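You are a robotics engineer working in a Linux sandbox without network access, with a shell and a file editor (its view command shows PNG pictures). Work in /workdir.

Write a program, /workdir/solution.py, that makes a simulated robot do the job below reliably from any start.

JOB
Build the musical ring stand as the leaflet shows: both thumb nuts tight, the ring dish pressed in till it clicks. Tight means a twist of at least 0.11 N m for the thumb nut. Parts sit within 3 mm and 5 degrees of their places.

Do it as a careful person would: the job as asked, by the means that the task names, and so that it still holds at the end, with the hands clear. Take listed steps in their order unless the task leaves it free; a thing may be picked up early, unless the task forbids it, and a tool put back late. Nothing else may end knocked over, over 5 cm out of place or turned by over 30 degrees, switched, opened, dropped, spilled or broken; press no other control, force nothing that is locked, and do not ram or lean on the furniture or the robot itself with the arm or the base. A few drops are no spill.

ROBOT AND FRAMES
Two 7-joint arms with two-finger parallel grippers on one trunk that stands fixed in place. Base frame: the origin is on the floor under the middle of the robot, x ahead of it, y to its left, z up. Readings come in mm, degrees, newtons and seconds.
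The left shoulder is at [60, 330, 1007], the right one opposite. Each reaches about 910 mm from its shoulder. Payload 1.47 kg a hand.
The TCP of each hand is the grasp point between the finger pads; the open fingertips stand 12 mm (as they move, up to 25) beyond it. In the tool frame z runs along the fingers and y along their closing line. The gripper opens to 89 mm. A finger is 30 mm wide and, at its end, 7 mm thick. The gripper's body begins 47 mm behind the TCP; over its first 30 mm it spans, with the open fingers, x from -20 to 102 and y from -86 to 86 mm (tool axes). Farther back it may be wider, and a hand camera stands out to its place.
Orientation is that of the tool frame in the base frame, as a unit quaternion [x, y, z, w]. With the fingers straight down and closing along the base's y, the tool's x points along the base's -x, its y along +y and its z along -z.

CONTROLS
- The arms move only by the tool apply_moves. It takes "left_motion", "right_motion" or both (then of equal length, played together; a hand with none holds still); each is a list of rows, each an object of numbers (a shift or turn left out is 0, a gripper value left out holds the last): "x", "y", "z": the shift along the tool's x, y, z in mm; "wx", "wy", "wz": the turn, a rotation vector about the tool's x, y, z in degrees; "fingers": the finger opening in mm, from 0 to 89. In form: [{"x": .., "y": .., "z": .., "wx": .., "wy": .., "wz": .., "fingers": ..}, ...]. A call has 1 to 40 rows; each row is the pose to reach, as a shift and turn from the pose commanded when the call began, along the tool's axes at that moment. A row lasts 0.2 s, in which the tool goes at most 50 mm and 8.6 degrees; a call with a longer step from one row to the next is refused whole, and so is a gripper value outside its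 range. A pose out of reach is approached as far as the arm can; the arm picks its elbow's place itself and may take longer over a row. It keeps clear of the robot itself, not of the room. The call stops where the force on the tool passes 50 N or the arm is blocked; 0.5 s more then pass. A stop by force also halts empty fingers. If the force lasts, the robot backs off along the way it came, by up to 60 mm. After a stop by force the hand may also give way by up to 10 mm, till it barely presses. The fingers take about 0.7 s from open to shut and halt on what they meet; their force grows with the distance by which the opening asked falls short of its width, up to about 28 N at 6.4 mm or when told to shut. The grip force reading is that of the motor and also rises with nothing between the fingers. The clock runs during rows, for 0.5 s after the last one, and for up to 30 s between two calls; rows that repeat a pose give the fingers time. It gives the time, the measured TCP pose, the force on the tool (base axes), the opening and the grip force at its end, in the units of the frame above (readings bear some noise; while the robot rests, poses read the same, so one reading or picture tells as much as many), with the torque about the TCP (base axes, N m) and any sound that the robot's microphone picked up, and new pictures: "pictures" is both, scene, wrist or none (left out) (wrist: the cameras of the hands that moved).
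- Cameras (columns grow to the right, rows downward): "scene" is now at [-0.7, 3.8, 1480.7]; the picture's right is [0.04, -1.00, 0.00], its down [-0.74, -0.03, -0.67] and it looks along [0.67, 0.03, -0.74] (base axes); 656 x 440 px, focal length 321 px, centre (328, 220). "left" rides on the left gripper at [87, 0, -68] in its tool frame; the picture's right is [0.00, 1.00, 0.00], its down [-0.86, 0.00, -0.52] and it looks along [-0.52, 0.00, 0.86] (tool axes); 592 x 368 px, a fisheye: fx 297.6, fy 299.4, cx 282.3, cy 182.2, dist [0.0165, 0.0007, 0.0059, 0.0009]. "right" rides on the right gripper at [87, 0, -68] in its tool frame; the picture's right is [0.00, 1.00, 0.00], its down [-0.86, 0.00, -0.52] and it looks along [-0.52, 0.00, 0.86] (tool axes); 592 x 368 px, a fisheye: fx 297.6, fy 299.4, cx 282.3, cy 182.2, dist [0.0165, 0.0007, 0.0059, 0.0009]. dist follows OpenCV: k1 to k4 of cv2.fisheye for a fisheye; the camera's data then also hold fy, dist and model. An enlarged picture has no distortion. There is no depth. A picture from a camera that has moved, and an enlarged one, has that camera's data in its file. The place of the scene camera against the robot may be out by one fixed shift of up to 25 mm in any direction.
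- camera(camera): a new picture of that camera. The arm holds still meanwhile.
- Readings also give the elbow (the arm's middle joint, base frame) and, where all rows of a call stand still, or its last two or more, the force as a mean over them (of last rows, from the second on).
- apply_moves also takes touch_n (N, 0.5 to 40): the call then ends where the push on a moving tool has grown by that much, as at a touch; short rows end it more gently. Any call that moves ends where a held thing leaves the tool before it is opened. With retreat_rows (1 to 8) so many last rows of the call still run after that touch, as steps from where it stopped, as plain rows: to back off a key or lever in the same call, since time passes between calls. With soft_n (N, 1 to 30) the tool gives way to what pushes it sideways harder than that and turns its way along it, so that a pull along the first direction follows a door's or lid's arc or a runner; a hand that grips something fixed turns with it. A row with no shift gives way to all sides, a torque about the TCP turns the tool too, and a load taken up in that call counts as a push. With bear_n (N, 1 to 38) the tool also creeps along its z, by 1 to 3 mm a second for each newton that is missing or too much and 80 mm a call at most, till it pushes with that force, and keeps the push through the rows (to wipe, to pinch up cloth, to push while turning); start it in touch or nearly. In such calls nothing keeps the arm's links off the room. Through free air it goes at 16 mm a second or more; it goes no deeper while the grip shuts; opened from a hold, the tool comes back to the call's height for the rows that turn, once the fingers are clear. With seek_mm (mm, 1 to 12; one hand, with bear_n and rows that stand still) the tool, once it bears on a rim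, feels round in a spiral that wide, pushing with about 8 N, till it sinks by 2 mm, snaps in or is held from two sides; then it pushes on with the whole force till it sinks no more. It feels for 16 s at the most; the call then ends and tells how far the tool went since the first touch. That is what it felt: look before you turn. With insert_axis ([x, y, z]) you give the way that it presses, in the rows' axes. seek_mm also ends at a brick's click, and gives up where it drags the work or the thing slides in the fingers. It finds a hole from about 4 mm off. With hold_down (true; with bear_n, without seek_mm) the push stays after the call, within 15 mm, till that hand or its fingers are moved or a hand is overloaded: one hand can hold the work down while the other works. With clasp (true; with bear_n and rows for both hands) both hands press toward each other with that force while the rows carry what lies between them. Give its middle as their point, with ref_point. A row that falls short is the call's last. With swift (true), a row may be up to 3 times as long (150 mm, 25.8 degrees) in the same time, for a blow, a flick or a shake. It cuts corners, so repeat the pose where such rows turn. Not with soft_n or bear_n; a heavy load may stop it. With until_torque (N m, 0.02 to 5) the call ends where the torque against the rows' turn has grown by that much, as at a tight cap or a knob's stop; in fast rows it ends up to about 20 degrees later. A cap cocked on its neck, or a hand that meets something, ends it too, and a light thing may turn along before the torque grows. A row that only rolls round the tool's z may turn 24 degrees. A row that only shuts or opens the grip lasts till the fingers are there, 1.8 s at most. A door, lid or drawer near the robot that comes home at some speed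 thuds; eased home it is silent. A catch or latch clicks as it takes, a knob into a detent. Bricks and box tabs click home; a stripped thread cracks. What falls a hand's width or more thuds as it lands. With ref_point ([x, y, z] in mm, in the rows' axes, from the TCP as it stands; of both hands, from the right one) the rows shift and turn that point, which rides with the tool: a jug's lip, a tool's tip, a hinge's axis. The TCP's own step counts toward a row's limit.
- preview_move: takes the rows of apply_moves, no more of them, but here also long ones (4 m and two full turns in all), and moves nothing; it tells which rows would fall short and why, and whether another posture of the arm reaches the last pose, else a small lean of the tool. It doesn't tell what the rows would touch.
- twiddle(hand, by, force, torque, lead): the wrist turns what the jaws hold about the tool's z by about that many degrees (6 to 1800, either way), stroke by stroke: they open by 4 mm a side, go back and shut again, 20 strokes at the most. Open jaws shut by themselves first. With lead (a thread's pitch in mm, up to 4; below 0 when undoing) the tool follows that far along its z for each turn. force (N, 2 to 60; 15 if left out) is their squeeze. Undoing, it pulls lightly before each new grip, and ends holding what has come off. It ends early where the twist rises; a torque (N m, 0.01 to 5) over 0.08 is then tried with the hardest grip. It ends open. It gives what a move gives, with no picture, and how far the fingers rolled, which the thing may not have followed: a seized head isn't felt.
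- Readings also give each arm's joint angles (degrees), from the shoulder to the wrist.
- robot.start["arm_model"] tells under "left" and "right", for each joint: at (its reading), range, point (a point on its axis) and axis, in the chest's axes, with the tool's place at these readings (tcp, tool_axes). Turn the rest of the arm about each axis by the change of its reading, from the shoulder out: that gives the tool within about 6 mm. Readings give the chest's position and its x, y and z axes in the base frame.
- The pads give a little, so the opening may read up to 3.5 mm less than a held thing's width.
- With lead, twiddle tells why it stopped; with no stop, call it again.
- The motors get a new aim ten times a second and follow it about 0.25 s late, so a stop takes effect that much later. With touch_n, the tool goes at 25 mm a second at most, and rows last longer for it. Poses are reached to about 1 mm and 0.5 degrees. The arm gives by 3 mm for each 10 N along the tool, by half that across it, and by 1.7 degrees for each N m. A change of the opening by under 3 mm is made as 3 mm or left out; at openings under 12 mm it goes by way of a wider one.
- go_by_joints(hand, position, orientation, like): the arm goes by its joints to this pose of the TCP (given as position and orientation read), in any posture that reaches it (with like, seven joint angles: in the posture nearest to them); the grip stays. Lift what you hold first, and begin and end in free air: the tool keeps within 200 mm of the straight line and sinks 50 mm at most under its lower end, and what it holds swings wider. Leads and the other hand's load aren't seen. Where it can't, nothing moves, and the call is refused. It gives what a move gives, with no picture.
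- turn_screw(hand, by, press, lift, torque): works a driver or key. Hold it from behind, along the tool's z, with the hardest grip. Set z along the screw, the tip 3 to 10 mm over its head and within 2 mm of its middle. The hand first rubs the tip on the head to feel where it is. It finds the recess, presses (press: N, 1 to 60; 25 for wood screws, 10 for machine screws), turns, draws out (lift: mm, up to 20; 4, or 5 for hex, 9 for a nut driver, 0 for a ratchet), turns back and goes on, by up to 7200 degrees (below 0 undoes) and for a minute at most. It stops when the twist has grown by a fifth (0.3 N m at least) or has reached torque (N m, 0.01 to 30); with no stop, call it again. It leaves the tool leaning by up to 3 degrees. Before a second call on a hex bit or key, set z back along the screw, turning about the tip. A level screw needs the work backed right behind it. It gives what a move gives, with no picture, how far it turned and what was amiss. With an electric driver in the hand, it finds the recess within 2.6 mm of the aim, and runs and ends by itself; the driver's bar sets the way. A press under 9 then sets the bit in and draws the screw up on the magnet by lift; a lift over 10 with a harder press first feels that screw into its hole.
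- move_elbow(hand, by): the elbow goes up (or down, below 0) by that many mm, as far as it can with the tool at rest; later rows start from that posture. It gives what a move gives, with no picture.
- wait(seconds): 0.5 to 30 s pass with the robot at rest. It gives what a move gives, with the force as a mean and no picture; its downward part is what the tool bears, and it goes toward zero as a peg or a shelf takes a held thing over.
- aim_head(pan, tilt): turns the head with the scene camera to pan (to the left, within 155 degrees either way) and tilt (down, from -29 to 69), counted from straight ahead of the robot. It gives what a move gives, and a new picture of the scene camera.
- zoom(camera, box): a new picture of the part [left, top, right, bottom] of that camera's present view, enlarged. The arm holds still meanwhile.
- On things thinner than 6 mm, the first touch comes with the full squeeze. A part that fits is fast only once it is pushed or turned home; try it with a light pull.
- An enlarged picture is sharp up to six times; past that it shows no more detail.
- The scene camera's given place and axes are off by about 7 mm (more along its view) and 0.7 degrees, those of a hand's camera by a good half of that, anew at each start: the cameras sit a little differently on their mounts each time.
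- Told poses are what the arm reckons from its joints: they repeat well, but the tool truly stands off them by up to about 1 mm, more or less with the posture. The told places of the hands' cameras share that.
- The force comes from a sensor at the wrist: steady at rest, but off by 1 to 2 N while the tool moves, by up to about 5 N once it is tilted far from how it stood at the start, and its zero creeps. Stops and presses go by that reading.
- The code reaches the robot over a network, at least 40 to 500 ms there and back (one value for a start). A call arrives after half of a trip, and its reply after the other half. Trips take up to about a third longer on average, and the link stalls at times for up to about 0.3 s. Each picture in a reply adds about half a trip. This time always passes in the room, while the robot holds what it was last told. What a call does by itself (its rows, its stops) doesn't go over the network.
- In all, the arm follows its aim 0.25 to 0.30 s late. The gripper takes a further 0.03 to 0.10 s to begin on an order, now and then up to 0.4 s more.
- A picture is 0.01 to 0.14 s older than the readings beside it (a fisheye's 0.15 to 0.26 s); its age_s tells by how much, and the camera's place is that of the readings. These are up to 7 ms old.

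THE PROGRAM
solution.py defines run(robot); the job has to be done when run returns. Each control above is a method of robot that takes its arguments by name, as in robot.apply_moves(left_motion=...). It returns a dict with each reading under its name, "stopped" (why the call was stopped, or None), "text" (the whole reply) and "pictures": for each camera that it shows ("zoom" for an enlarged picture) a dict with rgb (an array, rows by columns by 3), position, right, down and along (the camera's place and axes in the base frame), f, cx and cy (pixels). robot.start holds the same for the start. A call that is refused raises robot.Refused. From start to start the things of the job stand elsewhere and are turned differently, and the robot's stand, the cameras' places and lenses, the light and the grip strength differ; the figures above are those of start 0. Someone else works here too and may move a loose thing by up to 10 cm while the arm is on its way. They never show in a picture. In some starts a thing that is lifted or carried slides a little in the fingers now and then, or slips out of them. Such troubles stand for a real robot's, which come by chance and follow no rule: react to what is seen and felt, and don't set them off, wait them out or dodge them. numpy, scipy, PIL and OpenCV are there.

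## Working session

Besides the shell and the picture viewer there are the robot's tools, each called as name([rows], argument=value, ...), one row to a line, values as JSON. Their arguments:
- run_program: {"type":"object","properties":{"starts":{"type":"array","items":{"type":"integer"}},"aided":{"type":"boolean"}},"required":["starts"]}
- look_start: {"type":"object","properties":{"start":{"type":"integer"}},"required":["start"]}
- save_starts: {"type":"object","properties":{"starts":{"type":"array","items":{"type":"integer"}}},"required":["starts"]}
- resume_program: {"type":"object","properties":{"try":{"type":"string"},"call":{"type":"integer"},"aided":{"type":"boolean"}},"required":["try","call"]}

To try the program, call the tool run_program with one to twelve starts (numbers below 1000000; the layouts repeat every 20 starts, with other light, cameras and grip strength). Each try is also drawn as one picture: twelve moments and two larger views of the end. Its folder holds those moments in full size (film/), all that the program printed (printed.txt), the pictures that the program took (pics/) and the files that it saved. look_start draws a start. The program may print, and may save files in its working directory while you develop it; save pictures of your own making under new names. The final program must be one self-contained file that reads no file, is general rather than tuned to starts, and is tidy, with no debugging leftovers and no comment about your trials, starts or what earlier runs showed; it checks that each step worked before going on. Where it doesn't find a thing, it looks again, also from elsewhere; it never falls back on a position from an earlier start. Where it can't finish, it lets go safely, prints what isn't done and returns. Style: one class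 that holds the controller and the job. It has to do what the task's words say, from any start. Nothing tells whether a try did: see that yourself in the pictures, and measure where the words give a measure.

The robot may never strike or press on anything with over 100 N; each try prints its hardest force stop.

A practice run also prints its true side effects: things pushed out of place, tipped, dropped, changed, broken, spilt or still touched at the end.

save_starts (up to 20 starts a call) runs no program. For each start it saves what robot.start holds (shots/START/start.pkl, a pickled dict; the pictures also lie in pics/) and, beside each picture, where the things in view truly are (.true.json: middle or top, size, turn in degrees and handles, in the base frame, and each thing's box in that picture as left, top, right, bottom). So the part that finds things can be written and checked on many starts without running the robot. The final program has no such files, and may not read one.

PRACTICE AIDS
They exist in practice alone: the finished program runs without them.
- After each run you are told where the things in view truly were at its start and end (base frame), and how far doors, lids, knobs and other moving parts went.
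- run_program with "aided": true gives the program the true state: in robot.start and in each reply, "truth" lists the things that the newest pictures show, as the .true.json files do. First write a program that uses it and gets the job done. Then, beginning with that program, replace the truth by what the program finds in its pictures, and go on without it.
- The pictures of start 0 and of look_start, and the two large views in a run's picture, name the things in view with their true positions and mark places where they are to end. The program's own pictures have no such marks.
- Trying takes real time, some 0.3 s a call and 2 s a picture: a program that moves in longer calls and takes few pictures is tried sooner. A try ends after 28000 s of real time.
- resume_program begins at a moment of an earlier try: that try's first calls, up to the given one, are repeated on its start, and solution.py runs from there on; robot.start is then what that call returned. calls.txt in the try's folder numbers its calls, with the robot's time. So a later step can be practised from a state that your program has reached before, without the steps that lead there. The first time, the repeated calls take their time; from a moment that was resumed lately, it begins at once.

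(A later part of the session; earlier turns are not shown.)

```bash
    def free_places(self, name, reserved=None):
        """Resting poses for a part, spread over the free parts of the table."""
        kind, heights = model(name), self.height_map(name)
        if reserved is not None:
            cv2.fillConvexPoly(heights, cv2.convexHull(np.int32(np.c_[cells(reserved)][:, ::-1])), TABLE + 40)
        x, y = MAP_CORNER[:, None, None] + CELL * np.indices(MAP_SIZE)
        heights[(x < self.table_corner[0] + 20) | (y < self.table_corner[1] + 20)] = TABLE + 300
        merit = np.minimum(CELL * ndimage.distance_transform_edt(heights <= TABLE), 80)
        merit = np.where((merit > 22) & (x < 720), merit - np.hypot(x - 520, y) / 10, -np.inf)
        poses = []
        for _ in range(12):
            best = np.unravel_index(merit.argmax(), MAP_SIZE)
            if np.isfinite(merit[best]):
                poses += [flat(x[best], y[best], 0, yaw) @ rest for rest, _ in kind["rests"][:2] for yaw in ROUND]
                merit[np.hypot(x - x[best], y - y[best]) < 60] = -np.inf
        poses = np.array(poses).reshape(-1, 4, 4)
        return poses[headroom(widened(heights, 10), poses, surface(kind)) > -0.5]

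    def route(self, name, goals, penalties, rise, final=True, reserved=None):
        """The first transfer (hand, grasp, pose, whether that is a goal) on the cheapest way to one of the goals."""
        grasps = GRASPS[kind_of(name)]
        start = self.rate(name, self.loose[name][None], grasps)[0]
        poses, costs = goals, self.rate(name, goals, grasps, rise) + np.reshape(penalties, (-1, 1, 1))
        if final:
            costs[:, [not grasp["final"] for grasp in grasps]] = np.inf
        if (start + costs).min() > 3.5 and name != "plinth":
            places = self.free_places(name, reserved)
            rates, between = self.rate(name, places, grasps), np.full((len(places), 1, 1), np.inf)
            for _ in range(3):
                onward = np.concatenate([costs, rates + between]).min(axis=0)
                between = 2.5 + (rates + onward).min(axis=(1, 2), keepdims=True, initial=np.inf)
            poses, costs = np.concatenate([goals, places]), np.concatenate([costs, rates + between])
        best = np.unravel_index((start + costs).argmin(), costs.shape)
        if not np.isfinite((start + costs)[best]):
            return None
        return list(HANDS)[best[2]], grasps[best[1]], poses[best[0]], best[0] < len(goals)

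    # Handling

    def take(self, name, hand, grasp):
        """Picks a part up. Tells False if a close look shows it so far off that the plan no longer holds."""
        self.park(next(side for side in HANDS if side != hand))
        planned = self.loose[name]
        self.travel(hand, hovering(planned @ grasp["pose"]), fingers=min(89, grasp["width"] + 16))
        self.look(hand, name)
        shift, swing = gap_between(planned, self.loose[name])
        if shift > 8 or swing > 8:
            return False
        tool = self.loose[name] @ grasp["pose"]
        self.follow(hand, [backed(tool, 45), backed(tool, 32)], hold=1)
        self.follow(hand, [backed(tool, 4)], step=5, touch_n=5)
        if gap_between(self.aim[hand], tool)[0] < 6:
            self.follow(hand, [tool], step=2, hold=1, touch_n=4)
        if gap_between(self.aim[hand], tool)[0] > 2.5:
            self.follow(hand, [backed(tool, 45), hovering(tool)])
            raise RuntimeError(f"something is in the way of the fingers at the {name}")
        self.grip(hand, 0)
        if not max(0.3, grasp["width"] - 5) < self.state[hand + "_opening"] < grasp["width"] + 2:
            self.let_go(hand, grasp["width"])
            raise RuntimeError(f"the fingers missed the {name}")
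        del self.loose[name]
        self.held = {"name": name, "hand": hand, "width": grasp["width"], "pose": inv(grasp["pose"]),
                     "contact": grasp["contact"]}
        self.follow(hand, [raised(self.aim[hand], 22)], step=7)
        return True

    def let_go(self, hand, width):
        self.held = None
        self.grip(hand, width + 12)
        clear = raised(backed(self.aim[hand], 30), 6)
        self.follow(hand, [clear], step=10)
        self.follow(hand, [raised(backed(clear, 15), 50)], hold=2)

    def lower(self, hand, goal, force=4.0):
        """Lowers the tool till it touches, at most a little past the goal. Gives how far above the goal it ends."""
        if self.aim[hand][2, 3] < goal[2, 3] + 4 or self.follow(hand, [raised(goal, 3)], step=4, touch_n=force):
            self.follow(hand, [raised(goal, -2.5)], step=1.2, hold=1, touch_n=force)
        return self.tool(hand)[2, 3] - goal[2, 3]

    def set_down(self, pose):
        hand, name, width = (self.held[key] for key in ("hand", "name", "width"))
        goal = pose @ inv(self.held["pose"])
        self.travel(hand, raised(goal, 14))
        self.lower(hand, goal, 3)
        self.loose[name] = pose
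        self.let_go(hand, width)
        self.look(hand, name)

    def bring(self, name, goals, penalties=0.0, rise=0.0, final=True, reserved=None):
        """Gets a part into a hand that can take it to one of the goals, by way of the table if need be."""
        for _ in range(8):
            plan = self.route(name, goals, penalties, rise, final, reserved)
            if plan is None:
                break
            hand, grasp, pose, arrives = plan
            if self.take(name, hand, grasp):
                if arrives:
                    return pose
                self.set_down(pose)
        raise RuntimeError(f"found no way to handle the {name}")

    # The job

    def reach_to(self, poses):
        """How far poses lie from the farther shoulder."""
        return np.max([norm(poses[..., :2, 3] - arm["point"][0][:2], axis=-1) for arm in self.arms.values()], axis=0)

    def place_plinth(self):
        """Brings the plinth to where both arms can work on it, after clearing small parts from there."""
        now = self.loose["plinth"]
        small = [name for name in ("nut 1", "nut 2", "movement", "dish") if name in self.loose]
        goals = np.array([frame((x, y, TABLE), turn(Z, yaw) @ now[:3, :3]) for yaw in range(-90, 90, 15)
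                          for x in range(400, 700, 12) for y in range(-150, 151, 12)])
        points = np.vstack([box(-75, 75, -60, 60, 0, 0), grid(100, 6)[(np.abs(grid(100, 6)) <= (75, 60, 0)).all(axis=1)]])
        outlines = goals[:, None, :2, 3] + points[:8, :2] @ goals[:, :2, :2].transpose(0, 2, 1)
        fixed = self.height_map("plinth", *small)
        goals = goals[(outlines > self.table_corner + 12).all(axis=(1, 2)) & (headroom(widened(fixed, 14), goals, points) > -1)]
        blocking = {name: headroom(widened(self.height_map(*(set(self.loose) - {name})), 12), goals, points) < -1
                    for name in small}
        costs = (np.maximum(self.reach_to(goals), 585) + 0.03 * norm(goals[:, :2, 3] - now[:2, 3], axis=1)
                 + 8 * (1 - goals[:, :3, 0] @ now[:3, 0]) + 25 * np.sum(list(blocking.values()), axis=0)
                 + 12 * (headroom(widened(fixed, 35), goals, points) < -1))
        if self.reach_to(now) < max(620, costs.min(initial=np.inf)):
            return
        best = costs.argmin()
        reserved = apply(goals[best], box(-87, 87, -72, 72, 0, 0))
        for name in small:
            if blocking[name][best]:
                places = self.free_places(name, reserved)
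                self.set_down(self.bring(name, places, 2.5 * (places[:, 2, 2] < 0.9), final=False, reserved=reserved))
        self.set_down(self.bring("plinth", goals[best][None], rise=60))

    def open_seats(self, name):
        """The places in the plinth's frame where a part may still go, in each of its turns."""
        seats, yaws, _ = SEATS[kind_of(name)]
        taken = [pose[:2, 3] for other, pose in self.seated.items() if kind_of(other) == kind_of(name)]
        return np.array([seat @ flat(0, 0, 0, yaw) for seat in seats for yaw in yaws
                         if all(norm(seat[:2, 3] - spot) > 10 for spot in taken)])

    def tool_at(self, seat):
        """The pose of the tool that puts the held part on a seat."""
        return self.loose["plinth"] @ seat @ inv(self.held["pose"])

    def line_up(self, seat, height):
        """Brings the held part to a height straight over its seat, going by both hands' cameras."""
        hand = self.held["hand"]
        for _ in range(4):
            self.gauge_held()
            goal = raised(self.tool_at(seat), height)
            shift, swing = gap_between(self.aim[hand], goal)
            level = raised(goal, max(0, self.aim[hand][2, 3] - goal[2, 3]))
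            self.follow(hand, [level, level, goal], step=25, hold=2)
            if shift < 2 and swing < 1.5:
                return
        raise RuntimeError(f"the {self.held['name']} does not come to rest over its place")

    def build_in(self, name):
        seats = self.open_seats(name)
        entry = SEATS[kind_of(name)][2]
        plinth = self.loose["plinth"]
        seat = inv(plinth) @ self.bring(name, plinth @ seats, rise=entry + 25)
        hand = self.held["hand"]
        top = max(apply(pose, model(other)["corners"])[:, 2].max() for other, pose in {"plinth": np.eye(4), **self.seated}.items())
        self.travel(hand, raised(self.tool_at(seat), top + 12 - seat[2, 3]))
        self.line_up(seat, entry + 4)
        self.insert(seat)
        self.seated[name] = seat
        self.let_go(hand, self.held["width"])
        self.inspect(hand, name)

    def insert(self, seat):
        hand = self.held["hand"]
        left = self.lower(hand, self.tool_at(seat))
        if left > 2:
            raise RuntimeError(f"the {self.held['name']} does not go in")

    def inspect(self, hand, name):
        """Checks that a part sits in its place."""
        views = self.stereo(hand, name, self.parts()[name])
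        seat = self.parts()[name]
        pose, share = fit(model(name), seat, views, (2, 2, 3, 2, 2, 2), 3)
        shift, swing = gap_between(seat, pose)
        if share < 0.4 or shift > 2.2 or swing > 3.5:
            raise RuntimeError(f"the {name} does not sit in its place")

    def get_ready(self):
        """Turns the hands so that their cameras look down, and calibrates these."""
        rotation = downward(180, 28)
        for hand, side in sorted(HANDS.items(), key=lambda entry: entry[1]):
            self.swing_to(hand, frame((620, 375 * side, TABLE + 490) - rotation @ MOUNT[:3, 3], rotation))
        for hand in HANDS:
            self.overview(hand, 620, 375 * HANDS[hand])
            self.calibrate(hand)
E
cat > tail.py <<'E'


# ---- development only ----
import pickle, os, time, traceback, sys
np.set_printoptions(precision=2, suppress=True, linewidth=170)
_fit = fit
LAST = {}
def fit(shape, pose, views, spread, reach=4.0, axes=None):
    out = _fit(shape, pose, views, spread, reach, axes)
    LAST['fit'] = (shape, out[0], views, out[1], pose)
    return out
class Dev(RingStandBuilder):
    n = 0; pics = 0; verbose = True
    def log(s, *a):
        print(f"[{s.n} {s.state['t']:.0f}s]", *a)
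    def call(s, control, **kw):
        r = super().call(control, **kw); s.n += 1
        if control == 'zoom':
            s.raw = r['pictures']['zoom']['rgb']
        elif r.get('stopped') or control in ('twiddle',) or 'sound' in r.get('text', '').lower() or 'seek_mm' in kw:
            h = kw.get('hand') or ('left' if 'left_motion' in kw else 'right')
            extra = {k: v for k, v in r.items() if not k.startswith(('left_', 'right_', 'chest', 'head', 'pictures', 'text', 'truth', 't')) and v is not None}
            s.log(' ', control, h, str(extra)[:260], 'F', r.get(h + '_ft_force'), 'T', r.get(h + '_ft_torque'), 'w', r.get(h + '_opening'))
        return r
    def picture(s, hand, points, margin):
        v = super().picture(hand, points, margin); v['rgb'] = s.raw; v['n'] = s.n
        return v
    def draw(s, tag, views, items):
        ims = []
        for v in views:
            im = np.ascontiguousarray(v['rgb'][:, :, ::-1])
            for name, pose in items:
                for u, w in visible_edges(model(name), pose, s.screened(v, name))[1]:
                    cv2.circle(im, (int(u * 16), int(w * 16)), 10, (255, 255, 0), -1, cv2.LINE_AA, 4)
            ims.append(im)
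        cv2.imwrite(f"o{s.n:04d}_{tag.replace(' ', '')}.jpg", np.hstack(ims), [cv2.IMWRITE_JPEG_QUALITY, 88])
    def stereo(s, hand, name, pose):
        s.views = super().stereo(hand, name, pose); s.pshare = LAST['fit'][3]; s.pdiff = untwist(inv(LAST['fit'][4]) @ LAST['fit'][1])
        return s.views
    def gauge_held(s):
        before = s.held['pose']; name = s.held['name']
        try: super().gauge_held()
        finally:
            if hasattr(s, 'views'):
                c = before @ s.held['contact']
                s.log('  gauge', name, f"share {LAST['fit'][3]:.2f} plinth {s.pshare:.2f}", s.pdiff[[0, 1, 2, 5]], 'inhand', untwist(inv(c) @ s.held['pose'] @ s.held['contact']), 'aim-cam', untwist(inv(s.aim[s.held['hand']]) @ s.views[0]['tool']))
                s.draw('gauge' + name, s.views, [('plinth', s.loose['plinth']), (name, LAST['fit'][1])])
    def inspect(s, hand, name):
        try: super().inspect(hand, name)
        finally:
            s.log('  inspect', name, f"{LAST['fit'][3]:.2f}", untwist(inv(LAST['fit'][4]) @ LAST['fit'][1]))
            s.draw('inspect' + name, s.views, [('plinth', s.loose['plinth']), (name, LAST['fit'][1])])
    def refine(s, name, view):
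        before = s.loose[name]; ok = super().refine(name, view); s.rshare = LAST['fit'][3]
        if name != 'plinth' or not ok or sys._getframe(1).f_code.co_name == 'look':
            s.log('  look', name, ok, f'{s.rshare:.2f}', np.array(gap_between(before, s.loose[name])))
            s.draw('look' + name, [view], [(name, s.loose[name])])
        return ok
    def route(s, name, *a, **k):
        t0 = time.time(); p = super().route(name, *a, **k)
        if p is None: s.log('route', name, None)
        else:
            tl = lambda P: np.array([*P[:3, 3], np.degrees(np.arctan2(P[1, 0], P[0, 0])), np.degrees(np.arcsin(np.clip(P[2, 0], -1, 1)))]).round()
            s.log('route', name, p[0], 'pick', tl(s.loose[name] @ p[1]['pose']), 'place', tl(p[2] @ p[1]['pose']), 'w', p[1]['width'], p[3], f'{time.time() - t0:.1f}s')
        return p
    def lower(s, hand, goal, force=4.0):
        d = super().lower(hand, goal, force); s.log('  lower', round(d, 1), s.state[hand + '_ft_force']); return d
    def grip(s, hand, opening):
        super().grip(hand, opening)
        if opening == 0: s.log('  grip', s.state[hand + '_opening'], s.state[hand + '_finger_force'], s.state[hand + '_ft_force'])
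    def swing_to(s, hand, pose):
        if s.loose: s.log('  swing', hand, s.state[hand + '_joint angles'])
        super().swing_to(hand, pose)
    def map_surroundings(s, views):
        super().map_surroundings(views)
        s.draw('survey', views, list(s.parts().items()))
        s.log('survey', s.table_corner, {n: p[:2, 3].round().tolist() for n, p in s.loose.items() if n in LOOSE})
    KEEP = ('aim', 'lenses', 'mounts', 'whites', 'table_corner', 'surroundings', 'loose', 'seated', 'held', 'arms', 'n')
    def save(s, tag):
        d = {k: getattr(s, k) for k in s.__dict__ if k not in ('robot', 'views', 'raw', 'state')}
        d['state'] = {k: v for k, v in s.state.items() if k != 'pictures'}
        pickle.dump(d, open(f"s{s.n:04d}_{tag.replace(' ', '')}.pkl", 'wb')); s.log('=== saved', tag)
    @classmethod
    def load(c, robot, path):
        s = c.__new__(c); s.__dict__.update(pickle.load(open(path, 'rb'))); s.robot = robot
        return s
E
cat > x1.py <<'E'
def run(robot):
    b=Dev(robot)
    try:
        b.get_ready(); b.survey(); b.save('survey')
        b.place_plinth(); b.save('plinth')
        b.build_in('movement'); b.save('movement')
    except Exception: traceback.print_exc(file=sys.stdout)
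E
cat > mk.sh <<'E'
#!/bin/sh
cd /workdir/dev
cat p1_geo.py p2_parts.py p3_find.py p4_arm.py > geo.py
cat p1_geo.py p2_parts.py p3_find.py p4_arm.py p5_job.py tail.py > full.py
cat full.py $1 > ../solution.py
python3 -c "import ast;ast.parse(open('../solution.py').read())"
E
chmod +x mk.sh; ./mk.sh x1.py; time python3 -c "import full"
```

```text
real	0m0.767s
user	0m0.834s
sys	0m0.045s
```

run_program(starts=[0])

```text
start 0: the program ran to its end; ended at 26 s after 18 calls; force stops 0; side effects: none; picture: runs/008_start0/film.png
truly, at the start (base frame, mm): wooden plinth middle [706.0, 92.0, 757.0], turned 171.0 degrees; music movement middle [592.0, -237.0, 749.0], turned -149.0 degrees; pillar middle [720.0, -35.0, 803.0], turned -80.0 degrees; pillar middle [728.0, -80.0, 803.0], turned -80.0 degrees; pillar middle [736.0, -126.0, 803.0], turned -80.0 degrees; pillar middle [744.0, -171.0, 803.0], turned -80.0 degrees; long pane middle [552.0, 390.0, 774.0], turned -84.0 degrees; long pane middle [595.0, 395.0, 774.0], turned -84.0 degrees; short pane middle [583.0, 306.0, 774.0], turned 6.0 degrees; short pane middle [588.0, 266.0, 774.0], turned 6.0 degrees; wooden cover middle [742.0, 300.0, 751.0], turned -79.0 degrees; thumb nut middle [568.0, 158.0, 750.0], turned 3.0 degrees; thumb nut middle [612.0, -40.0, 750.0], turned -69.0 degrees; ring dish middle [716.0, -313.0, 773.0], turned -139.0 degrees; pane holder middle [579.0, 348.0, 749.0], turned -84.0 degrees
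truly, at the end (base frame, mm): wooden plinth middle [706.0, 92.0, 757.0], turned 171.0 degrees; music movement middle [592.0, -237.0, 749.0], turned -149.0 degrees; pillar middle [720.0, -35.0, 803.0], turned -80.0 degrees; pillar middle [728.0, -80.0, 803.0], turned -80.0 degrees; pillar middle [736.0, -126.0, 803.0], turned -80.0 degrees; pillar middle [744.0, -171.0, 803.0], turned -80.0 degrees; long pane middle [552.0, 390.0, 774.0], turned -84.0 degrees; long pane middle [595.0, 395.0, 774.0], turned -84.0 degrees; short pane middle [583.0, 306.0, 774.0], turned 6.0 degrees; short pane middle [588.0, 266.0, 774.0], turned 6.0 degrees; wooden cover middle [742.0, 300.0, 751.0], turned -79.0 degrees; thumb nut middle [568.0, 158.0, 750.0], turned 3.0 degrees; thumb nut middle [612.0, -40.0, 750.0], turned -69.0 degrees; ring dish middle [716.0, -313.0, 773.0], turned -139.0 degrees; pane holder middle [579.0, 348.0, 749.0], turned -84.0 degrees
Traceback (most recent call last):
  File "solution.py", line 1260, in run
    b.get_ready(); b.survey(); b.save('survey')
    ~~~~~~~~~~~^^
  File "solution.py", line 1170, in get_ready
    self.calibrate(hand)
    ~~~~~~~~~~~~~~^^^^^^
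  File "solution.py", line 812, in calibrate
    raise RuntimeError(f"the {hand} camera does not show its fingers")
RuntimeError: the right camera does not show its fingers
```

```bash
cd /workdir && ls dev runs && wc -l dev/*.py
```

```text
dev:
cals.pkl
devv.py
e1.py
e2.py
e3.py
e4.py
e5.py
full.py
geo.py
kin0.py
lib0.py
mk.sh
mont.py
p1_geo.py
p2_parts.py
p3_find.py
p4_arm.py
p5_job.py
tail.py
x1.py

runs:
002_start0
003_start0
004_start0
005_start0
006_start1
006_start17
006_start2
006_start7
006_start8
007_start1
007_start17
007_start2
008_start0
    85 dev/devv.py
    26 dev/e1.py
    42 dev/e2.py
    25 dev/e3.py
    28 dev/e4.py
    31 dev/e5.py
  1256 dev/full.py
   613 dev/geo.py
    31 dev/kin0.py
    50 dev/lib0.py
    11 dev/mont.py
   285 dev/p1_geo.py
    98 dev/p2_parts.py
    81 dev/p3_find.py
   149 dev/p4_arm.py
   557 dev/p5_job.py
    86 dev/tail.py
     7 dev/x1.py
  3461 total
```

```bash
cd /workdir/dev && cat p1_geo.py p2_parts.py
```

```text
import functools
import itertools

import cv2
import numpy as np
from scipy import ndimage
from scipy.optimize import least_squares
from scipy.spatial import ConvexHull
from scipy.spatial.transform import Rotation

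X, Y, Z = np.eye(3)
RED, BRASS, WOOD, GREY, WHITE, CLEAR = range(6)


def turn(axis, degrees):
    return Rotation.from_rotvec(np.radians(degrees) * np.asarray(axis, float)).as_matrix()


def frame(position=(0, 0, 0), rotation=np.eye(3)):
    pose = np.eye(4)
    pose[:3, :3], pose[:3, 3] = rotation, position
    return pose


def flat(x, y, z, yaw=0.0):
    return frame((x, y, z), turn(Z, yaw))


def twist(step):
    """The pose of a shift (mm) and a rotation vector (degrees)."""
    return frame(step[:3], Rotation.from_rotvec(step[3:], degrees=True).as_matrix())


def untwist(pose):
    return np.r_[pose[:3, 3], Rotation.from_matrix(pose[:3, :3]).as_rotvec(degrees=True)]


def apply(pose, points):
    return np.asarray(points, float) @ pose[:3, :3].T + pose[:3, 3]


inv = np.linalg.inv
norm = np.linalg.norm


def box(x0, x1, y0, y1, z0, z1):
    return np.array([(x, y, z) for x in (x0, x1) for y in (y0, y1) for z in (z0, z1)], float)


def ring(radius, z, x=0.0, y=0.0, sides=24):
    angle = (np.arange(sides) + 0.5) * 2 * np.pi / sides
    return np.c_[x + radius * np.cos(angle), y + radius * np.sin(angle), np.full(sides, z)]


def lathe(*profile, x=0.0, y=0.0, sides=24):
    """The corners of a convex solid of revolution, from its (radius, z) pairs."""
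    return np.vstack([ring(radius, z, x, y, sides) for radius, z in profile])


def square(half, z, x=0.0, y=0.0):
    return ring(half * np.sqrt(2), z, x, y, 4)


def build_shape(solids, marks=(), spacing=2.0):
    """A part's model: convex solids with their colours, and outlines (with normals) on their faces."""
    edges, faces, hulls = [], [], []
    chance = np.random.default_rng(0)

    def add_edge(a, b, side_a, side_b, sharp):
        count = max(1, round(norm(b - a) / spacing))
        for share in (np.arange(count) + 0.5) / count:
            edges.append(np.r_[a + share * (b - a), (b - a) / norm(b - a), side_a, side_b, sharp])

    for points, colour in solids:
        hull = ConvexHull(points)
        hulls.append(np.unique(hull.equations.round(5), axis=0))
        for i, (corners, neighbours) in enumerate(zip(hull.simplices, hull.neighbors)):
            normal = hull.equations[i, :3]
            for k, j in enumerate(neighbours):
                bend = normal @ hull.equations[j, :3]
                if j > i and bend < 0.9999:
                    add_edge(*points[np.delete(corners, k)], normal, hull.equations[j, :3], bend < 0.6)
            a, b, c = points[corners]
            count = chance.poisson(norm(np.cross(b - a, c - a)) / (8 * spacing ** 2))
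            faces += [np.r_[mix @ points[corners], normal, colour] for mix in chance.dirichlet((1, 1, 1), count)]
    for outline, normal in marks:
        for a, b in zip(outline, np.roll(outline, -1, axis=0)):
            add_edge(a, b, normal, normal, True)
    return {"edges": np.array(edges), "faces": np.array(faces), "hulls": hulls,
            "solids": [points for points, _ in solids], "corners": np.vstack([points for points, _ in solids])}


def hidden(points, eye, hulls, margin=-0.1):
    """Which points are screened from the eye by the hulls, grown by the margin."""
    screened = np.zeros(len(points), bool)
    for planes in hulls:
        outside = points @ planes[:, :3].T + planes[:, 3] - margin
        rate = (eye - points) @ planes[:, :3].T
        reach = -outside / np.where(np.abs(rate) < 1e-9, 1e-9, rate)
        enter = np.where(rate <= -1e-9, reach, 0).max(axis=1, initial=0)
        leave = np.where(rate > -1e-9, reach, 1).min(axis=1, initial=1)
        screened |= enter < leave
    return screened


def project(view, points):
    local = (np.asarray(points, float) - view["camera"][:3, 3]) @ view["camera"][:3, :3]
    return view["centre"] + view["f"] * local[..., :2] / np.maximum(local[..., 2:], 1.0)


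def on_level(view, pixels, height):
    """Where the rays through the pixels meet a level plane."""
    pixels = np.atleast_2d(pixels)
    rays = np.c_[(pixels - view["centre"]) / view["f"], np.ones(len(pixels))] @ view["camera"][:3, :3].T
    eye = view["camera"][:3, 3]
    return eye + rays * ((height - eye[2]) / rays[:, 2:])


def sample(image, pixels):
    grid = np.ascontiguousarray(pixels, np.float32)
    return cv2.remap(image, grid, None, cv2.INTER_LINEAR, borderMode=cv2.BORDER_REPLICATE)


def in_sight(shape, pose, view, points):
    """Which of the part's points lie in the picture, screened neither by itself nor by anything known."""
    eye = view["camera"][:3, 3]
    world = apply(pose, points)
    pixels = project(view, world)
    seen = ((pixels > 3) & (pixels < np.array(view["image"].shape[1::-1]) - 4)).all(axis=1)
    seen[seen] = ~hidden(points[seen], apply(inv(pose), eye), shape["hulls"])
    for screen, place, margin in view["screens"]:
        outline = project(view, apply(place, screen["corners"]))
        behind = seen & ((pixels > outline.min(axis=0) - 30) & (pixels < outline.max(axis=0) + 30)).all(axis=1)
        if behind.any():
            back = inv(place)
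            seen[behind] = ~hidden(apply(back, world[behind]), apply(back, eye), screen["hulls"], margin)
    return seen


def visible_edges(shape, pose, view):
    """The part's edge points that show in a view, with their pixels and normals in the picture."""
    edges = shape["edges"]
    sight = apply(inv(pose), view["camera"][:3, 3]) - edges[:, :3]
    front_a, front_b = ((edges[:, k:k + 3] * sight).sum(axis=1) > 0 for k in (6, 9))
    edges = edges[np.where(edges[:, 12] > 0, front_a | front_b, front_a != front_b)]
    edges = edges[in_sight(shape, pose, view, edges[:, :3])]
    pixels = project(view, apply(pose, edges[:, :3]))
    along = project(view, apply(pose, edges[:, :3] + 0.1 * edges[:, 3:6])) - pixels
    return edges[:, :3], pixels, along[:, ::-1] * (1, -1) / np.maximum(norm(along, axis=1), 1e-9)[:, None]


def match_edges(view, pixels, normals, reach):
    """For each pixel, how far along its normal the clearest nearby edge that runs the same way lies, and its strength."""
    steps = np.arange(-round(2 * reach) - 2, round(2 * reach) + 3) * 0.5
    line, aside = pixels[:, None] + steps[:, None] * normals[:, None], normals[:, None, ::-1] * (0.5, -0.5)
    one, other = sample(view["image"], line + aside), sample(view["image"], line - aside)
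    profile = (one + other) / 2
    slope = norm(profile[:, 2:] - profile[:, :-2], axis=2)
    slope *= (slope ** 2 / (slope ** 2 + norm(one - other, axis=2)[:, 1:-1] ** 2 + 1e-6)) ** 4
    inner, steps = slope[:, 1:-1], steps[2:-2]
    peak = (inner >= slope[:, :-2]) & (inner >= slope[:, 2:])
    best = np.argmax(peak * np.sqrt(inner) * np.exp(-(steps / reach) ** 2), axis=1)
    rows = np.arange(len(best))
    before, top, after = (slope[rows, best + k] for k in range(3))
    fine = 0.25 * (after - before) / np.maximum(2 * top - before - after, 1e-6)
    return steps[best] + np.clip(fine, -0.25, 0.25), top * peak[rows, best]


def fit(shape, pose, views, spread, reach=4.0, axes=None):
    """Refines a part's pose on the edges in the views.

    The spread (mm and degrees, along and about the axes of a frame) tells how far it may be out; the reach
    (mm) how far to look for edges. Gives the pose and the share of the edges that were found in place.
    """
    axes = pose if axes is None else axes
    within = inv(axes) @ pose
    free = np.diag(np.asarray(spread, float))[np.asarray(spread) > 0]
    state = np.zeros(len(free))
    share = 0.0
    for width in reach * np.array([1, 1, 0.7, 0.5, 0.35, 0.2, 0, 0]):
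        now = axes @ twist(state @ free) @ within
        nudged = [axes @ twist(state @ free + 1e-3 * row) @ within for row in free]
        slopes, gaps, weights, found = [], [], [], []
        for view in views:
            points, pixels, normals = visible_edges(view.get("shape", shape), now, view)
            if len(points) < 8:
                continue
            span = max(2.0, width * view["f"] / norm(now[:3, 3] - view["camera"][:3, 3]))
            gap, strength = match_edges(view, pixels, normals, span)
            slopes.append(np.stack([((project(view, apply(other, points)) - pixels) * normals).sum(axis=1) * 1e3
                                    for other in nudged], axis=1))
            gaps.append(gap)
            weights.append(np.c_[np.clip(strength / 6 - 0.3, 0, 1), np.full(len(gap), 0.3 * span)])
            found.append((strength > 3) & (np.abs(gap) < 1.3))
        if not gaps:
            return now, 0.0
        slopes, gaps, (clear, scale) = np.vstack(slopes), np.concatenate(gaps), np.vstack(weights).T
        step = np.zeros(len(free))
        for _ in range(6):
            weight = clear / (1 + ((gaps - slopes @ step) / scale) ** 2) / (10 * scale ** 2)
            step = np.linalg.solve((slopes.T * weight) @ slopes + np.eye(len(free)),
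                                   (slopes.T * weight) @ gaps - state)
        state += step
        share = np.concatenate(found).mean()
    return axes @ twist(state @ free) @ within, share


def colour_maps(image, white):
    """How well each pixel suits each of the colours, from -1 to 1."""
    balanced = image / white
    red, green, blue = np.moveaxis(balanced, 2, 0)
    warmth = (red - blue) / (red + 0.04)
    hue = (green - blue) / np.maximum(red - blue, 1e-3)
    light = green / max(np.median(green[np.abs(warmth) < 0.15]) if (np.abs(warmth) < 0.15).any() else 1.0, 0.05)

    def ramp(value, low, high):
        return np.clip(2 * (value - low) / (high - low) - 1, -1, 1)

    maps = {RED: np.minimum(ramp(warmth, 0.1, 0.3), ramp(hue, 0.5, 0.38)),
            BRASS: np.minimum(ramp(warmth, 0.25, 0.5), ramp(hue, 0.42, 0.56)),
            WOOD: np.minimum(ramp(warmth, 0.15, 0.35), ramp(hue, 0.36, 0.48)),
            GREY: ramp(warmth, 0.35, 0.15),
            WHITE: np.minimum(ramp(warmth, 0.4, 0.2), ramp(light, 0.7, 1.25)),
            CLEAR: np.zeros_like(warmth)}
    return np.stack([maps[colour] for colour in sorted(maps)]).astype(np.float32)


def edge_maps(image, blur):
    """How near each pixel is to an edge, for eight directions of the edge's normal."""
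    across, down = (cv2.Sobel(image, cv2.CV_32F, dx, 1 - dx, scale=0.125) for dx in (1, 0))
    whole = np.sqrt((across ** 2 + down ** 2).sum(axis=2)) + 1e-6
    kernel = cv2.getStructuringElement(cv2.MORPH_ELLIPSE, (2 * round(blur * 0.6) + 1,) * 2)
    maps = []
    for angle in np.arange(8) * np.pi / 8:
        aligned = norm(across * np.float32(np.cos(angle)) + down * np.float32(np.sin(angle)), axis=2) / whole
        maps.append(cv2.GaussianBlur(cv2.dilate(np.clip(whole / 5 - 0.3, 0, 1) * aligned ** 8, kernel), (0, 0), blur * 0.6))
    return np.stack(maps)


def visible_faces(shape, pose, view):
    """The pixels and colours of the part's face points that show in a view."""
    faces = shape["faces"]
    sight = apply(inv(pose), view["camera"][:3, 3]) - faces[:, :3]
    faces = faces[((faces[:, 3:6] * sight).sum(axis=1) > 0.3 * norm(sight, axis=1)) & (faces[:, 6] != CLEAR)]
    faces = faces[::max(1, len(faces) // 200)]
    faces = faces[in_sight(shape, pose, view, faces[:, :3])]
    return project(view, apply(pose, faces[:, :3])), faces[:, 6].astype(int)


def look_up(maps, layers, pixels):
    columns = np.clip(np.rint(pixels[..., 0]).astype(int), 0, maps.shape[2] - 1)
    rows = np.clip(np.rint(pixels[..., 1]).astype(int), 0, maps.shape[1] - 1)
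    return maps[layers, rows, columns]


def colour_agreement(shape, pose, view):
    pixels, colours = visible_faces(shape, pose, view)
    return look_up(view["colours"], colours, pixels).mean() if len(pixels) else 0.0


def sweep(shape, poses, view, shifts, slack):
    """Tries each pose at each shift (mm), and gives the best shift of each, the best poses first."""
    middle = apply(poses[0], shape["corners"].mean(axis=0))
    blur = max(1, round(slack * view["f"] / norm(middle - view["camera"][:3, 3])))
    if blur not in view["edge maps"]:
        view["edge maps"][blur] = edge_maps(view["image"], blur)
    moves = (project(view, middle + shifts) - project(view, middle))[:, None]
    view, ranked = {**view, "screens": []}, []
    for pose in poses:
        _, pixels, normals = visible_edges(shape, pose, view)
        spots, colours = visible_faces(shape, pose, view)
        if len(pixels) < 20 or not len(spots):
            continue
        some = slice(None, None, max(1, len(pixels) // 200))
        layers = np.rint(np.arctan2(normals[some, 1], normals[some, 0]) * 8 / np.pi).astype(int) % 8
        scores = (look_up(view["edge maps"][blur], layers, pixels[some] + moves).mean(axis=1)
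                  + 0.4 * look_up(view["colours"], colours, spots + moves).mean(axis=1))
        ranked.append((scores.max(), frame(shifts[scores.argmax()]) @ pose))
    return sorted(ranked, key=lambda entry: -entry[0])


def grid(radius, step, first=X, second=Y):
    """Shifts that fill a disc in the plane of two directions."""
    line = step * np.arange(-int(radius / step), int(radius / step) + 1)
    return np.array([a * first + b * second for a in line for b in line if np.hypot(a, b) <= radius])


TABLE = 740.0
PLINTH_TOP = 21.0
TENON = 10.0
PILLAR_BODY = 54.3
STUDS = (-37.0, 37.0)
CORNERS = [(x, y) for x in (-58.0, 58.0) for y in (-43.0, 43.0)]


def plinth_shape():
    studs = [(lathe((2.5, PLINTH_TOP), (2.5, 34), x=x, sides=12), GREY) for x in STUDS]
    return build_shape([(box(-75, 75, -60, 60, 0, PLINTH_TOP), RED)] + studs,
                       [(square(5.5, PLINTH_TOP, x, y), Z) for x, y in CORNERS])


def movement_shape():
    drum = lathe((5.55, -9.6), (5.55, 22.1))[:, [2, 0, 1]] + (0, 14.6, 13)
    return build_shape([(box(-46, 46, -9.7, 9.7, 0, 3.1), GREY), (box(-23.5, 23.5, -21, 21, 0, 6.6), GREY),
                        (box(-20, 21.5, -20.6, -8.6, 6.6, 15.3), GREY), (lathe((5.8, 6.6), (5.8, 17.5)), BRASS),
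                        (lathe((6.45, 6.6), (6.45, 18.2), x=-16.6, y=13.5), GREY), (drum, BRASS)],
                       [(ring(3.5, 3.1, x, sides=16), Z) for x in STUDS] + [(ring(4.6, 17.5), Z)]
                       + [(ring(2.65, 16.8, x, -14.6, 12), Z) for x in (-10, 13)], spacing=1.5)


def nut_shape():
    return build_shape([(lathe((7, 0), (7, 16)), BRASS), (lathe((10.55, 16), (10.55, 27)), BRASS)],
                       [(ring(4.15, 27), Z), (ring(4.15, 0), -Z)], spacing=1.0)


def pillar_shape():
    top = TENON + PILLAR_BODY
    posts = [(np.vstack([square(2.93, TENON, x, y), square(2.93, top - 3, x, y), square(1.78, top, x, y)]), BRASS)
             for x in (-5.57, 5.57) for y in (-5.57, 5.57)]
    return build_shape(posts + [(box(-4.5, 4.5, -4.5, 4.5, TENON, top), BRASS), (box(-5, 5, -5, 5, 0, TENON), BRASS),
                                (lathe((3, top), (3, 74.1), (0.95, 77), sides=12), BRASS)], spacing=1.5)


def pane_shape(length):
    half, bar = length / 2, 5.5
    return build_shape([(box(-half, bar - half, -2, 2, 0, 54), BRASS), (box(half - bar, half, -2, 2, 0, 54), BRASS),
                        (box(bar - half, half - bar, -2, 2, 54 - bar, 54), BRASS),
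                        (box(bar - half, half - bar, -1.9, 1.9, 0, 54 - bar), CLEAR)])


def cover_shape():
    return build_shape([(box(-73, 73, -58, 58, 0, 8), RED), (lathe((13.8, 8), (13.8, 22)), BRASS)],
                       [(ring(4.2, 8, x, y, 12), Z) for x, y in CORNERS] + [(ring(5.5, 22, sides=16), Z)])


def dish_shape():
    return build_shape([(lathe((1, 0), (2.5, 2.5), (2.5, 71), sides=12), CLEAR),
                        (lathe((10, 71), (27, 74), (27.5, 76), sides=36), WHITE),
                        (lathe((27.5, 76), (27.5, 78.3), sides=36), BRASS),
                        (lathe((7.7, 78.3), (7.9, 94.7), (3.2, 118), (1.8, 120)), WHITE)], spacing=1.5)


def describe(shape, colour, middle, size, rests):
    """A kind of part: its shape, the colour to look for, where that lies and how wide, and its ways of resting.

    A way of resting is given as a tip about the part's y and the range of yaws that look different.
    """
    poses = []
    for tip, yaws in rests:
        pose = frame(rotation=turn(Y, tip)) @ frame(-np.array(middle, float))
        pose[2, 3] += TABLE - apply(pose, shape["corners"])[:, 2].min()
        poses.append((pose, yaws))
    return {**shape, "colour": colour, "middle": np.array(middle, float), "size": size, "rests": poses}


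KINDS = {
    "plinth": describe(plinth_shape(), RED, (0, 0, 21), 120, [(0, 180)]),
    "cover": describe(cover_shape(), RED, (0, 0, 8), 120, [(0, 180)]),
    "pane holder": describe(build_shape([(box(-110, 110, -52.5, 52.5, 0, 18), WOOD)], spacing=3), WOOD,
                            (0, 0, 18), 200, [(0, 180)]),
    "pillar holder": describe(build_shape([(box(-135, 135, -30, 30, 0, 34), WOOD)], spacing=3), WOOD,
                              (0, 0, 34), 240, [(0, 180)]),
    "movement": describe(movement_shape(), BRASS, (4, 9, 17), 36, [(0, 360)]),
    "nut": describe(nut_shape(), BRASS, (0, 0, 16), 22, [(77.5, 360), (0, 0), (180, 0)]),
    "dish": describe(dish_shape(), None, (0, 0, 77), 90, [(121, 360), (72, 360)]),
    "pillar": describe(pillar_shape(), BRASS, (0, 0, 38), 40, [(90, 360)]),
    "long pane": describe(pane_shape(105), BRASS, (0, 0, 27), 100, []),
    "short pane": describe(pane_shape(75), BRASS, (0, 0, 27), 80, []),
}
RACKS = {
    "pane holder": {"long pane 1": flat(-45, 22, 7), "long pane 2": flat(-45, -22, 7),
                    "short pane 1": flat(82.4, 0, 7, 90), "short pane 2": flat(42.3, 0, 7, 90)},
    "pillar holder": {f"pillar {k + 1}": flat(-110.5 + 46 * k, 0, 24) for k in range(4)},
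}
LOOSE = ["plinth", "cover", "pane holder", "pillar holder", "movement", "nut 1", "nut 2", "dish"]


def kind_of(name):
    return name.rstrip(" 1234")


def model(name):
    return KINDS[kind_of(name)]
```

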